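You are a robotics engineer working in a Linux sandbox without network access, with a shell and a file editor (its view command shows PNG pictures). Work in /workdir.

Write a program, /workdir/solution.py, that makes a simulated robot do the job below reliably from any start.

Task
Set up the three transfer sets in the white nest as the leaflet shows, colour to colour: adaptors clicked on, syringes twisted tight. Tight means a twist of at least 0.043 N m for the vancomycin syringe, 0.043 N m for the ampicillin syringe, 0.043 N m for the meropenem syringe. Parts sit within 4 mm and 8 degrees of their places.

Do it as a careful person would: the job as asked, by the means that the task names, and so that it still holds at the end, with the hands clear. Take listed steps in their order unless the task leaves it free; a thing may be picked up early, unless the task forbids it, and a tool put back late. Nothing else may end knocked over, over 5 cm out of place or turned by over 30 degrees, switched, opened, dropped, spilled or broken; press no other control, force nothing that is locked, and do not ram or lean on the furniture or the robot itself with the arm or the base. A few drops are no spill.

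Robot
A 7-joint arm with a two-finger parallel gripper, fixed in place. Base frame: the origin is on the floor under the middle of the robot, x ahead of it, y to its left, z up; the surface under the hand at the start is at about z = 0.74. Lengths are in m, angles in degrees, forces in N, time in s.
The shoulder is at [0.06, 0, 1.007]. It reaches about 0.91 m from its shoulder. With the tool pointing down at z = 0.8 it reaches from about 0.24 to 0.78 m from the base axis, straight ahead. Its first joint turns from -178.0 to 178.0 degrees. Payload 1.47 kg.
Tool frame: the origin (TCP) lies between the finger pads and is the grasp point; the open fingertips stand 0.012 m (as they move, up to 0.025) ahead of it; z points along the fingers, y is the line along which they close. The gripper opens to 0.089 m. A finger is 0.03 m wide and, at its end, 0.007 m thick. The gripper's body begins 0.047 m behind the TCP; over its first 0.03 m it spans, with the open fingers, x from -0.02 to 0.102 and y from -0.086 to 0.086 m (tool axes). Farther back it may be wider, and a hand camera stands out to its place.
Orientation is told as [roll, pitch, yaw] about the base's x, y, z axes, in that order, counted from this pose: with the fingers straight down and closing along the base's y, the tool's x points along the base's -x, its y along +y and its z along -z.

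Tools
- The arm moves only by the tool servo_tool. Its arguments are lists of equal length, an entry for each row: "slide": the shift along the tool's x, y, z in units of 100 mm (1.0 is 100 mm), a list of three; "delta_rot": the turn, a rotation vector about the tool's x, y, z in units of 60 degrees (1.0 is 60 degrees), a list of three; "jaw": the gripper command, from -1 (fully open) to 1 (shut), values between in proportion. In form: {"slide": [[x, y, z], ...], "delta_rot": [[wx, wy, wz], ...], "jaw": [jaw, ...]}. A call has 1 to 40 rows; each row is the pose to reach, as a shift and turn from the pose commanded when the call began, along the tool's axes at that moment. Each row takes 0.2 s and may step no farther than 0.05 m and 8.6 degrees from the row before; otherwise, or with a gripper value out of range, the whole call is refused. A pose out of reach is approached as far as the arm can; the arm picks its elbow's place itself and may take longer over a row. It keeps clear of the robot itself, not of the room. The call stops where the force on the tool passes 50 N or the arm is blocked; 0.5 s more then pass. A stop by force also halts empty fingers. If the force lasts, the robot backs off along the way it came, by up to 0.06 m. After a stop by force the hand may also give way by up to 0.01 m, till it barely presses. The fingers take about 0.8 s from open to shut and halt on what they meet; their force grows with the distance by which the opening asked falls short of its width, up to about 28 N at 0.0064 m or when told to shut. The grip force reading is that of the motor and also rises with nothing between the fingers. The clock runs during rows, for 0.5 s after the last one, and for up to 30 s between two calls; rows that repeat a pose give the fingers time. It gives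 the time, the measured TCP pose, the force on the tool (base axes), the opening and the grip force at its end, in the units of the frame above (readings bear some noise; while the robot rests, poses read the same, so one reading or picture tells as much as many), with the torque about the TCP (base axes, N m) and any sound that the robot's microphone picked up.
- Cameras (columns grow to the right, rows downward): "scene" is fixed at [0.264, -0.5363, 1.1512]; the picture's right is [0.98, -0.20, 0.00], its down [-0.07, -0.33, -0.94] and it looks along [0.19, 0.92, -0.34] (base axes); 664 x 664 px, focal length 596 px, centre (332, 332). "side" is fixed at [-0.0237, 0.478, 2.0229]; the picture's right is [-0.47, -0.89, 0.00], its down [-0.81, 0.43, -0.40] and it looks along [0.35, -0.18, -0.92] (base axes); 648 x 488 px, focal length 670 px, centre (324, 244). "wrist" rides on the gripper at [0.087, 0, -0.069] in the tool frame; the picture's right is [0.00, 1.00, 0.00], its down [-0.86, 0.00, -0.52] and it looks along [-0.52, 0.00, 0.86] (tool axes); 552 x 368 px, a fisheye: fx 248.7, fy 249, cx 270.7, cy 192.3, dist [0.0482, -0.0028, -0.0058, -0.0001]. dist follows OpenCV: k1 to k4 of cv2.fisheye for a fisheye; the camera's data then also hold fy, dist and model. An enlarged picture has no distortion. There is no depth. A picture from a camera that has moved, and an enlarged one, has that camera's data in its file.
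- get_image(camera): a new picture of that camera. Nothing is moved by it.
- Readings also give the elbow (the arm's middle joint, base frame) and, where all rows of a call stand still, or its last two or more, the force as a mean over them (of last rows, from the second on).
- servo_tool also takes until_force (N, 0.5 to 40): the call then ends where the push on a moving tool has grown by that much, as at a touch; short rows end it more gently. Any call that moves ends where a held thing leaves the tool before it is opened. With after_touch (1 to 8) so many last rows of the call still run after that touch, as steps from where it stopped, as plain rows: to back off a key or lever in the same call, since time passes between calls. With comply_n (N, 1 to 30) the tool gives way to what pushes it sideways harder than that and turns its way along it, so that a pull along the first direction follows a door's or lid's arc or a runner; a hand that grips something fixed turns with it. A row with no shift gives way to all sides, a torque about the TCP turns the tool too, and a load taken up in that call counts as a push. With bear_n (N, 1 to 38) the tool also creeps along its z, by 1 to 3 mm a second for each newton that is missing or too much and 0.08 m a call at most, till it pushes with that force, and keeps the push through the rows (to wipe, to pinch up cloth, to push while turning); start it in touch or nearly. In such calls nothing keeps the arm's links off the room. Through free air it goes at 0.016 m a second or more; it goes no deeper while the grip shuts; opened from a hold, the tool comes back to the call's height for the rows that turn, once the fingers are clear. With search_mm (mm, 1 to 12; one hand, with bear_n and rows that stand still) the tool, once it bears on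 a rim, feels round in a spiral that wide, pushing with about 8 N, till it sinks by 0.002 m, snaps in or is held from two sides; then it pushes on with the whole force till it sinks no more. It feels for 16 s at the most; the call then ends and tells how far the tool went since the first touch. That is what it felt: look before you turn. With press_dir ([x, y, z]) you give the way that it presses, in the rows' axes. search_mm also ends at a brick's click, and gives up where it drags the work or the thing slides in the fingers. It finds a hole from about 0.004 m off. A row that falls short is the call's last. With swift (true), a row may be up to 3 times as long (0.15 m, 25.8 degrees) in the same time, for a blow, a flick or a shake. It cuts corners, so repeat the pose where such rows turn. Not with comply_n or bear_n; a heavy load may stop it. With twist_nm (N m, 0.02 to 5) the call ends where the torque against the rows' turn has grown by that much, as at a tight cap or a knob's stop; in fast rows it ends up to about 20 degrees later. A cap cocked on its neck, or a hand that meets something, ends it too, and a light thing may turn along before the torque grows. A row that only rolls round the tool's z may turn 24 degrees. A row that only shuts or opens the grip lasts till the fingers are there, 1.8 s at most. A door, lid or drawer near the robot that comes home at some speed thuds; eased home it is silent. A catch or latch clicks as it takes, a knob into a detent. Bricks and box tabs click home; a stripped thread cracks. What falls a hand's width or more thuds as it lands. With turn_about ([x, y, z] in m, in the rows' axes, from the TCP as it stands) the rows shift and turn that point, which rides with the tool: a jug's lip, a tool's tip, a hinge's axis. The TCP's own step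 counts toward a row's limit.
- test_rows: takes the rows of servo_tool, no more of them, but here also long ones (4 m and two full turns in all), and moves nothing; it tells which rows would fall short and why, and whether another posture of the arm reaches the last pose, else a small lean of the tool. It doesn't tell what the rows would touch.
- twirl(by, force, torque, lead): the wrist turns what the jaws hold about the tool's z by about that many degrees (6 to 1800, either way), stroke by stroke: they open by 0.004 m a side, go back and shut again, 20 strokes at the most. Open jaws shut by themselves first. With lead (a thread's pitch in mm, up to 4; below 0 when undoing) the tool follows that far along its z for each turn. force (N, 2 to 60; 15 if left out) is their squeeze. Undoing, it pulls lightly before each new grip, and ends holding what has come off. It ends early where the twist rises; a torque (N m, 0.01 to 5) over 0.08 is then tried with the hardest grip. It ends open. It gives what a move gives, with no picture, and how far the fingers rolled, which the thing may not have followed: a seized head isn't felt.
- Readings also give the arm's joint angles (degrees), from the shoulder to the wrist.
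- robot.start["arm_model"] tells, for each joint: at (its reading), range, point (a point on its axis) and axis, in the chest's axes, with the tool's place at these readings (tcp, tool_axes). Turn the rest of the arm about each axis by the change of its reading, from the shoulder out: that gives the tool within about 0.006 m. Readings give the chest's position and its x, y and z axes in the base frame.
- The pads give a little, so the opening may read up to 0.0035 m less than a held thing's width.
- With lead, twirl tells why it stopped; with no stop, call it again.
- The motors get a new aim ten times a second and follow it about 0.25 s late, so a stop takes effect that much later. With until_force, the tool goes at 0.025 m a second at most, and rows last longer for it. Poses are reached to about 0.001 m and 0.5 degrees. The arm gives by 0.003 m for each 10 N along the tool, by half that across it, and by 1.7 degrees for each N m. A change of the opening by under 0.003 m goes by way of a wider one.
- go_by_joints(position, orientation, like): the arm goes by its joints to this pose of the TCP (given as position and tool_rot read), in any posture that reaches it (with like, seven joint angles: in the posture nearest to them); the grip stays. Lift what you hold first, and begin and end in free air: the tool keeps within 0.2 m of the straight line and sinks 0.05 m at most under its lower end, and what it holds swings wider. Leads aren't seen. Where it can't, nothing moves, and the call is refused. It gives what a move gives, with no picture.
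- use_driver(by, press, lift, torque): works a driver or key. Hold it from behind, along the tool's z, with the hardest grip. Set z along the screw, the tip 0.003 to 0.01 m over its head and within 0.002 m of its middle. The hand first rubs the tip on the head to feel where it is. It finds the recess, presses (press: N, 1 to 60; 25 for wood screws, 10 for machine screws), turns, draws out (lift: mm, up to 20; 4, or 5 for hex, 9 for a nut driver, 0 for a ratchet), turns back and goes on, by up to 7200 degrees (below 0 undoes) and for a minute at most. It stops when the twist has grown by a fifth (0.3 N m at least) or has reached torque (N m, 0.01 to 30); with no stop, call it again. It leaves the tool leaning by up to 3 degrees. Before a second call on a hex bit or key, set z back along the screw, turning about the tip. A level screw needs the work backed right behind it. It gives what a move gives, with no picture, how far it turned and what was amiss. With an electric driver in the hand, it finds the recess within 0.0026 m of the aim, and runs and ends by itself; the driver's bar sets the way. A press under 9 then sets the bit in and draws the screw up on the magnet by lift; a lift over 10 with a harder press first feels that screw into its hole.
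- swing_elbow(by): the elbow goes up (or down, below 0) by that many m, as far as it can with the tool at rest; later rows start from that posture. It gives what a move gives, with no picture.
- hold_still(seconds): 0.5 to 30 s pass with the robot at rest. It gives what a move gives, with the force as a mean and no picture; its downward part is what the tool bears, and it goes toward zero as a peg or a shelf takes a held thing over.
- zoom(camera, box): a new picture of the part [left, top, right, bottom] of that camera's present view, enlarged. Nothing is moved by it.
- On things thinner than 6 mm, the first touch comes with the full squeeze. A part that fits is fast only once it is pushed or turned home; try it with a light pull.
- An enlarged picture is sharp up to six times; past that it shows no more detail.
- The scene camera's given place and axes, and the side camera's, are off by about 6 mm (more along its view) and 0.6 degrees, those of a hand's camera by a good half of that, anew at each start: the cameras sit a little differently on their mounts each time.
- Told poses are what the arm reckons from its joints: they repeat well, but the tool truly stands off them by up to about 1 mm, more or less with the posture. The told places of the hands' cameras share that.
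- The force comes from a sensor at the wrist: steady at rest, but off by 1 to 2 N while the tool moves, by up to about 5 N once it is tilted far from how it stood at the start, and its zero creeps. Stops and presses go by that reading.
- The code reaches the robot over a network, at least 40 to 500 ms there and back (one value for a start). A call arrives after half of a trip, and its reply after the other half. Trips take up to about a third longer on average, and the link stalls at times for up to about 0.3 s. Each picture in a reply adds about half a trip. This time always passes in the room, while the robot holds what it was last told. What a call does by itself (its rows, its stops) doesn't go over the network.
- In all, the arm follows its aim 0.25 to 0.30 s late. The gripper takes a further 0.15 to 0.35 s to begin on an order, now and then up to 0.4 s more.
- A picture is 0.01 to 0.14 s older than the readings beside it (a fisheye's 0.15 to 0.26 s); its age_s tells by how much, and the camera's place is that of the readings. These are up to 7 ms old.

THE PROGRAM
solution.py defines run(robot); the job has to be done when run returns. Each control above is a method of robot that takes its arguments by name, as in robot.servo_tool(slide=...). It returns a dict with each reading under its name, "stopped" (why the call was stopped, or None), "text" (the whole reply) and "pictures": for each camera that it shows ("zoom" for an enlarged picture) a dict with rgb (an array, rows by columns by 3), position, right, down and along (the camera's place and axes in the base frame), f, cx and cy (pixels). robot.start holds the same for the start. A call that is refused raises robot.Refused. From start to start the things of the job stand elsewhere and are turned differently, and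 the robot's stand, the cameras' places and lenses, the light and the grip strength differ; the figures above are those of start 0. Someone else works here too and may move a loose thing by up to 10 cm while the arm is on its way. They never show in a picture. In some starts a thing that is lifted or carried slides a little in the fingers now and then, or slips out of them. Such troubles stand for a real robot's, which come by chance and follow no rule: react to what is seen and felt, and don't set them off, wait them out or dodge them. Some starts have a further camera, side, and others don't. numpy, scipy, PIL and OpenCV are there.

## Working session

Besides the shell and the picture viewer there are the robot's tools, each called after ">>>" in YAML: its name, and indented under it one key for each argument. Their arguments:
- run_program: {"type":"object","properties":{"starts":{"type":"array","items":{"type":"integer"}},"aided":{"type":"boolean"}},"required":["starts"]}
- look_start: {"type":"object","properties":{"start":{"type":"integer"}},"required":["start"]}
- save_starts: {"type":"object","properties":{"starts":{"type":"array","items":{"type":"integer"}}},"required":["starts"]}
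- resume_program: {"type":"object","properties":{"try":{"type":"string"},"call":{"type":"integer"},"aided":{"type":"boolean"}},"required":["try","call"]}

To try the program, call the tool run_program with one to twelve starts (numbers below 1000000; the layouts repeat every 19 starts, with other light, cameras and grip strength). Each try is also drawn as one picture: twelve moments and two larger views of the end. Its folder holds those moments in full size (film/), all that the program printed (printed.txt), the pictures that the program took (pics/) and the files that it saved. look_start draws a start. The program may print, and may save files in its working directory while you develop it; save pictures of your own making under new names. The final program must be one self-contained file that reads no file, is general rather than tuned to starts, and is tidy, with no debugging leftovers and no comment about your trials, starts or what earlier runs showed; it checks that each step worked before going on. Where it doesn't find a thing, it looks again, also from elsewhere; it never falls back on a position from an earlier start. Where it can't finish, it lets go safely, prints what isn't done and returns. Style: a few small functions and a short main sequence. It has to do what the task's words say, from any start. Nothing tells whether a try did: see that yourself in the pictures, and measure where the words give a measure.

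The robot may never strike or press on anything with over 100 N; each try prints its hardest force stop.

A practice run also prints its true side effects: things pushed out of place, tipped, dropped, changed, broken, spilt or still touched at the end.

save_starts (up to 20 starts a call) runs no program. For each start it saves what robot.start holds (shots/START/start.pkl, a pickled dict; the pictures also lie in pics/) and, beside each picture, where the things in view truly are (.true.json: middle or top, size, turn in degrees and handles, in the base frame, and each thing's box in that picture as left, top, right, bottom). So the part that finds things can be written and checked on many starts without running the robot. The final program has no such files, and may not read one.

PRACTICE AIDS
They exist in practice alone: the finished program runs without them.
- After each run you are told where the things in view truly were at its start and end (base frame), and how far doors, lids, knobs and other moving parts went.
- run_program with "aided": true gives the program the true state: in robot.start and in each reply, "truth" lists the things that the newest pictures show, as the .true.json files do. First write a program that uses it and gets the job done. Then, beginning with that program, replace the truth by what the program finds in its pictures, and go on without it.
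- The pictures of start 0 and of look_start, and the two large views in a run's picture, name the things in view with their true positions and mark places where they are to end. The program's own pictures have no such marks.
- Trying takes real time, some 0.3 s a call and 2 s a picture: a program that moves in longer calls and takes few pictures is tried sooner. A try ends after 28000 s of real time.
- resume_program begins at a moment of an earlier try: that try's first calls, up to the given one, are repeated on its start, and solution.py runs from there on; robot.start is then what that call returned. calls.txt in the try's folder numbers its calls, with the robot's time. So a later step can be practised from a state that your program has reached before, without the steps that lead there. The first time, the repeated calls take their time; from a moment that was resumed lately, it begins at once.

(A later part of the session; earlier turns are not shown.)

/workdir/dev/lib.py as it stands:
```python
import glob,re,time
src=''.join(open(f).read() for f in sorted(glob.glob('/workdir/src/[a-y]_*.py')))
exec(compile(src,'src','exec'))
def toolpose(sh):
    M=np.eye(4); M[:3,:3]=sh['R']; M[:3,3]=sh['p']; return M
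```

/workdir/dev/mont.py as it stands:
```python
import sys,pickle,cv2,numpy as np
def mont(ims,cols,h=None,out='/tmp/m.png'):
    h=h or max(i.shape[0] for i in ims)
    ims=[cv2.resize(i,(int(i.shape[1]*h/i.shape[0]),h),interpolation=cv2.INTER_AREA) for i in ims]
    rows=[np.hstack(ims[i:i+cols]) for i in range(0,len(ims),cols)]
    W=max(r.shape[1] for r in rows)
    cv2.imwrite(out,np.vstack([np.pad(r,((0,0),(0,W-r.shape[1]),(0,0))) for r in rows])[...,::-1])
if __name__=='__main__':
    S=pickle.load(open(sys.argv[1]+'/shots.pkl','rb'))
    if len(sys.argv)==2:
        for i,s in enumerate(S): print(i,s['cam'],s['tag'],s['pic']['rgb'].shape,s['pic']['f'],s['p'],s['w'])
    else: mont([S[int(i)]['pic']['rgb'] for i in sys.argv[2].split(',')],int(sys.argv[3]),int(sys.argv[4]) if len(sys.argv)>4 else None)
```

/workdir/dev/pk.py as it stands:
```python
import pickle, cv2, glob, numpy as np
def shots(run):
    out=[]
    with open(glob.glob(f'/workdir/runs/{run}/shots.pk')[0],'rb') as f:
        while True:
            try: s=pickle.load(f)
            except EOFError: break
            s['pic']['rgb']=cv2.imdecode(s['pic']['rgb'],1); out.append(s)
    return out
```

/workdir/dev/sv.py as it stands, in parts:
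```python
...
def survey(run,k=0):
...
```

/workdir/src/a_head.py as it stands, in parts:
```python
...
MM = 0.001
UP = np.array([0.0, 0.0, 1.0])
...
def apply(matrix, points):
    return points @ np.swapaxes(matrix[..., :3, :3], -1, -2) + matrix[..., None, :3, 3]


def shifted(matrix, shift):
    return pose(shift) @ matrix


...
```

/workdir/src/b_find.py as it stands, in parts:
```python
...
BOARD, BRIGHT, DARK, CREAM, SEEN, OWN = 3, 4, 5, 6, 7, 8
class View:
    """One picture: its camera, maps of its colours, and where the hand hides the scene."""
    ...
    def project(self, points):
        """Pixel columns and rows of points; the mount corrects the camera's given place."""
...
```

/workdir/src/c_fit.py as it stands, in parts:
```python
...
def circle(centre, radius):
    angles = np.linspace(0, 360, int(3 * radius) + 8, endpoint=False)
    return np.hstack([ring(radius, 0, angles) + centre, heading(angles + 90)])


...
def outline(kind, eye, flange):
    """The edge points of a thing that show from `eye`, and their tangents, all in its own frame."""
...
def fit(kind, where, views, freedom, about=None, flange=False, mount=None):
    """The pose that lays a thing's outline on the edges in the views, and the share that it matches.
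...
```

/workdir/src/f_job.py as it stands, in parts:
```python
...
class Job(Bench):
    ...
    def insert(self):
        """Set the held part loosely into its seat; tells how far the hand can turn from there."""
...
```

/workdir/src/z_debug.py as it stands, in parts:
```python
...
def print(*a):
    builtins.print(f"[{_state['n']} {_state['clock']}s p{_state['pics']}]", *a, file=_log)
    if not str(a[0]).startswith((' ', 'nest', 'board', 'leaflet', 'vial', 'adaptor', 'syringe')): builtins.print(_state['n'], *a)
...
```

View /tmp/m.png

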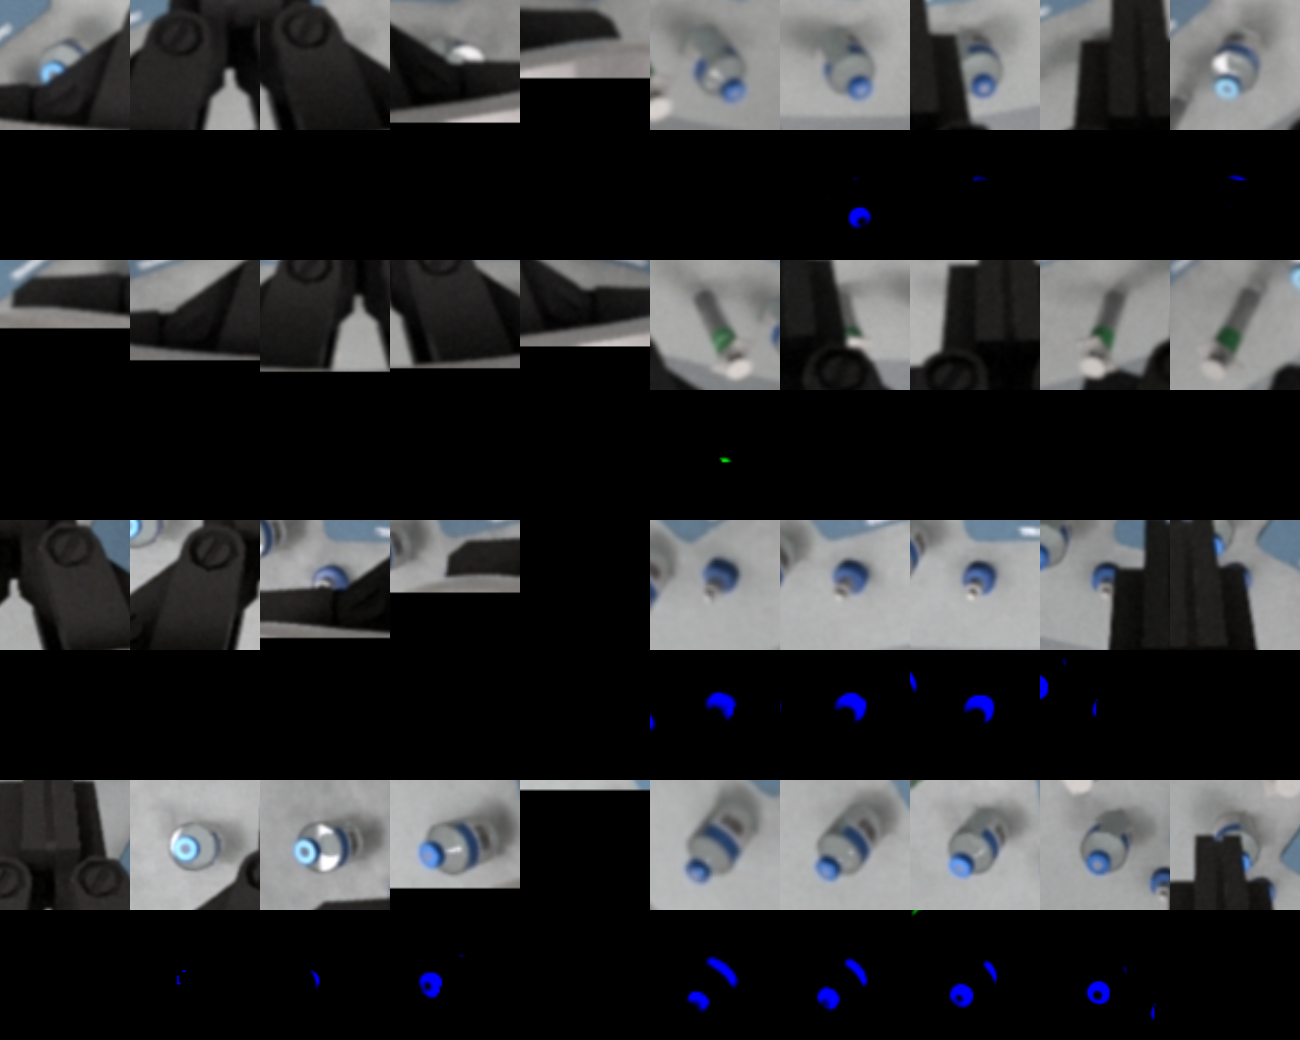

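```bash
cd /workdir; python3 - <<'E'
import sys; sys.path.insert(0,'dev')
from sv import *
V,T,ref,_=survey('018_start5')
ims=[]
for v in [V[i] for i in (0,2,4,5,7,9)]:
    im=np.clip(v.rgb*150,0,255).astype(np.uint8); im[v.maps[...,SEEN]==0]=im[v.maps[...,SEEN]==0]//2+np.array([90,0,0],np.uint8); ims.append(im)
mont(ims,3)
print(V[0].camera)
E
```

```text
{'position': array([0.4919, 0.0386, 1.1705]), 'right': array([ 8.540e-02, -9.964e-01,  4.000e-04]), 'down': array([-0.9428, -0.0809, -0.3233]), 'along': array([ 0.3221,  0.0272, -0.9463]), 'f': 248.7, 'cx': 270.7, 'cy': 192.3, 'fy': 249.0, 'dist': array([ 0.0482, -0.0028, -0.0058, -0.0001]), 'model': 'fisheye', 'age_s': 0.206}
```

View /tmp/m.png

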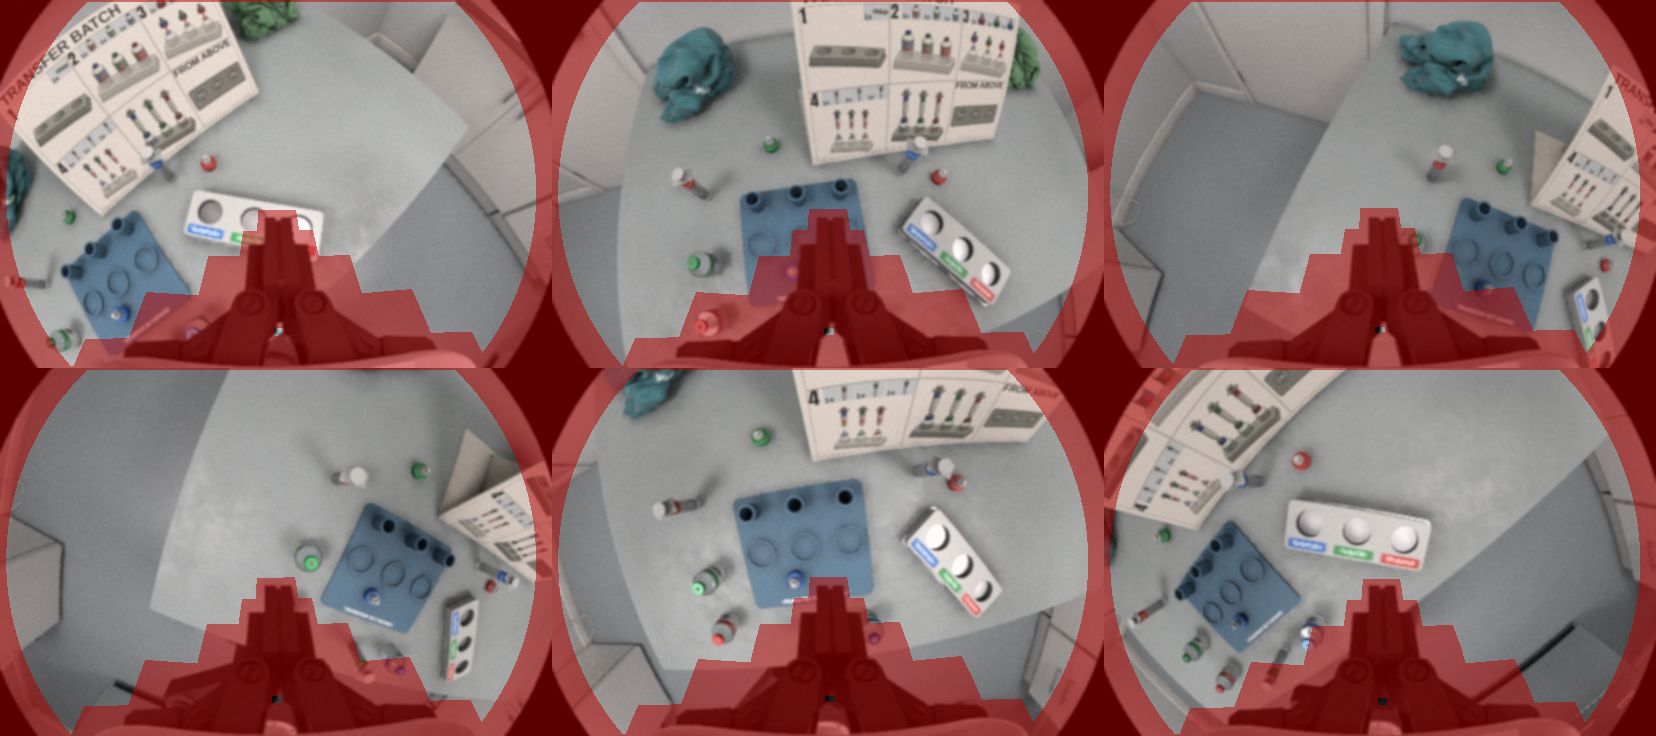

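```bash
cd /workdir; cat >> dev/sv.py <<'E'
def view(s): return View(s['pic'],s['white'],s['mount'],s['tool'],s['w'])
def draw(v,kind,W,flange=False,col=(255,255,0),im=None):
    im=np.clip(v.rgb*150,0,255).astype(np.uint8) if im is None else im
    local,_=outline(kind,apply(np.linalg.inv(W),v.eye[None])[0],flange)
    for p in v.project(apply(W,local)): cv2.circle(im,tuple(int(round(x)) for x in p),1,col,-1)
    return im
E
python3 - <<'E'
import sys; sys.path.insert(0,'dev')
from sv import *
ims=[]
for run,pick in (('018_start5',[0,1]),('018_start2',[3,6,7])):
  S=[s for s in shots(run) if 'check_hold' in s['stack']]
  for s in [S[i] for i in pick]:
    v=view(s); W=s['tool']@s['held']; k=s['key'][0]
    for sl in range(0,16,3):
        w,sh=fit(k,shifted(W,-sl*MM*UP),[v],(0.3,0.3,2,0.3,0.7,0),s['tool'],flange=k=='syringe'); print(k,sl,((w-W)[:3,3]*1000).round(1),round(sh,2),end=' | ')
    print()
    ims.append(draw(v,k,W,k=='syringe'))
mont(ims,3)
E
```

```text
vial 0 [ 0.5  0.1 -0.8] 0.79 | vial 3 [ 0.5  0.1 -0.8] 0.79 | vial 6 [ 0.2  0.1 -5.8] 0.42 | vial 9 [ 0.8 -0.1 -9.7] 0.45 | vial 12 [  0.9  -0.1 -12.1] 0.4 | vial 15 [  0.7  -0.1 -14.2] 0.43 | 
vial 0 [ 0.3 -0.8 -0.9] 0.35 | vial 3 [ 0.4  0.4 -2.6] 0.27 | vial 6 [ 0.1 -2.8 -8.8] 0.72 | vial 9 [ 0.4  0.1 -9. ] 0.59 | vial 12 [ 0.6  2.2 -9.7] 0.43 | vial 15 [  0.4   0.4 -14.9] 0.35 | 
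adaptor 0 [-0.4 -0.2 -2.7] 0.77 | adaptor 3 [-0.5 -0.1 -2.8] 0.8 | adaptor 6 [-0.6 -0.  -3. ] 0.78 | adaptor 9 [-0.3 -0.1 -9.5] 0.42 | adaptor 12 [  0.1  -0.5 -14.6] 0.46 | adaptor 15 [  0.1  -0.6 -15. ] 0.53 | 
syringe 0 [-0.9 -0.1  0.4] 0.84 | syringe 3 [-0.8 -0.1  0.2] 0.86 | syringe 6 [-0.2 -0.1 -5.2] 0.65 | syringe 9 [-0.4 -0.2 -9.6] 0.62 | syringe 12 [ -0.3  -0.2 -13.3] 0.58 | syringe 15 [ -0.4  -0.2 -14.7] 0.53 | 
syringe 0 [-0.8 -0.4  2.4] 0.86 | syringe 3 [-0.3 -0.2 -3.5] 0.65 | syringe 6 [-0.4 -0.3 -7.4] 0.6 | syringe 9 [-0.4 -0.3 -9.5] 0.55 | syringe 12 [ -0.7  -0.3 -11.2] 0.59 | syringe 15 [ -0.3  -0.2 -16.5] 0.55 | 
```

View /tmp/m.png

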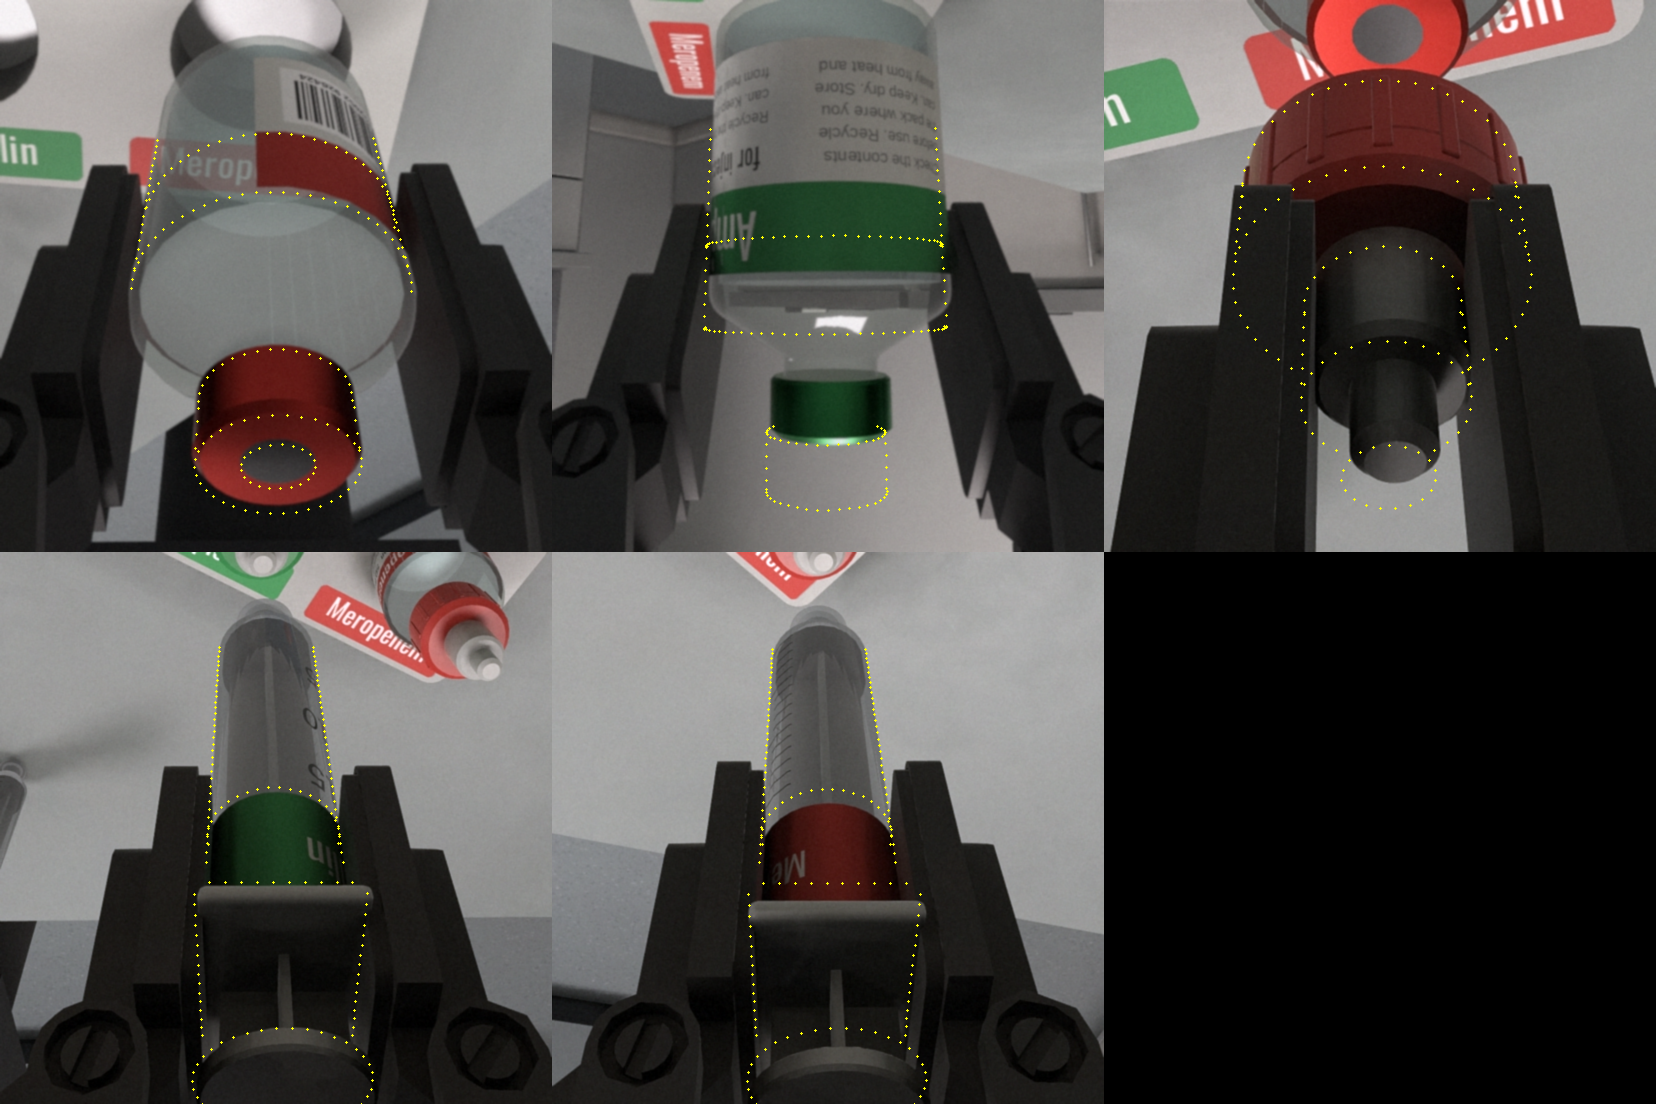

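```bash
cd /workdir; python3 - <<'E'
import sys; sys.path.insert(0,'dev')
from sv import *
ims=[]
S=shots('018_start2')
I=[i for i,s in enumerate(S) if 'inspect' in s['stack']]
T=[i for i,s in enumerate(S) if 'take' in s['stack']]
for t in (T[0],T[3],T[6]):
    W=S[t]['cur'][1]; k=S[t]['cur'][0][0]
    for i in (t-2,t-1,t): ims.append(draw(view(S[i]),k,W,k=='syringe'))
mont(ims,3,500)
E
```

```text
(no output)
```

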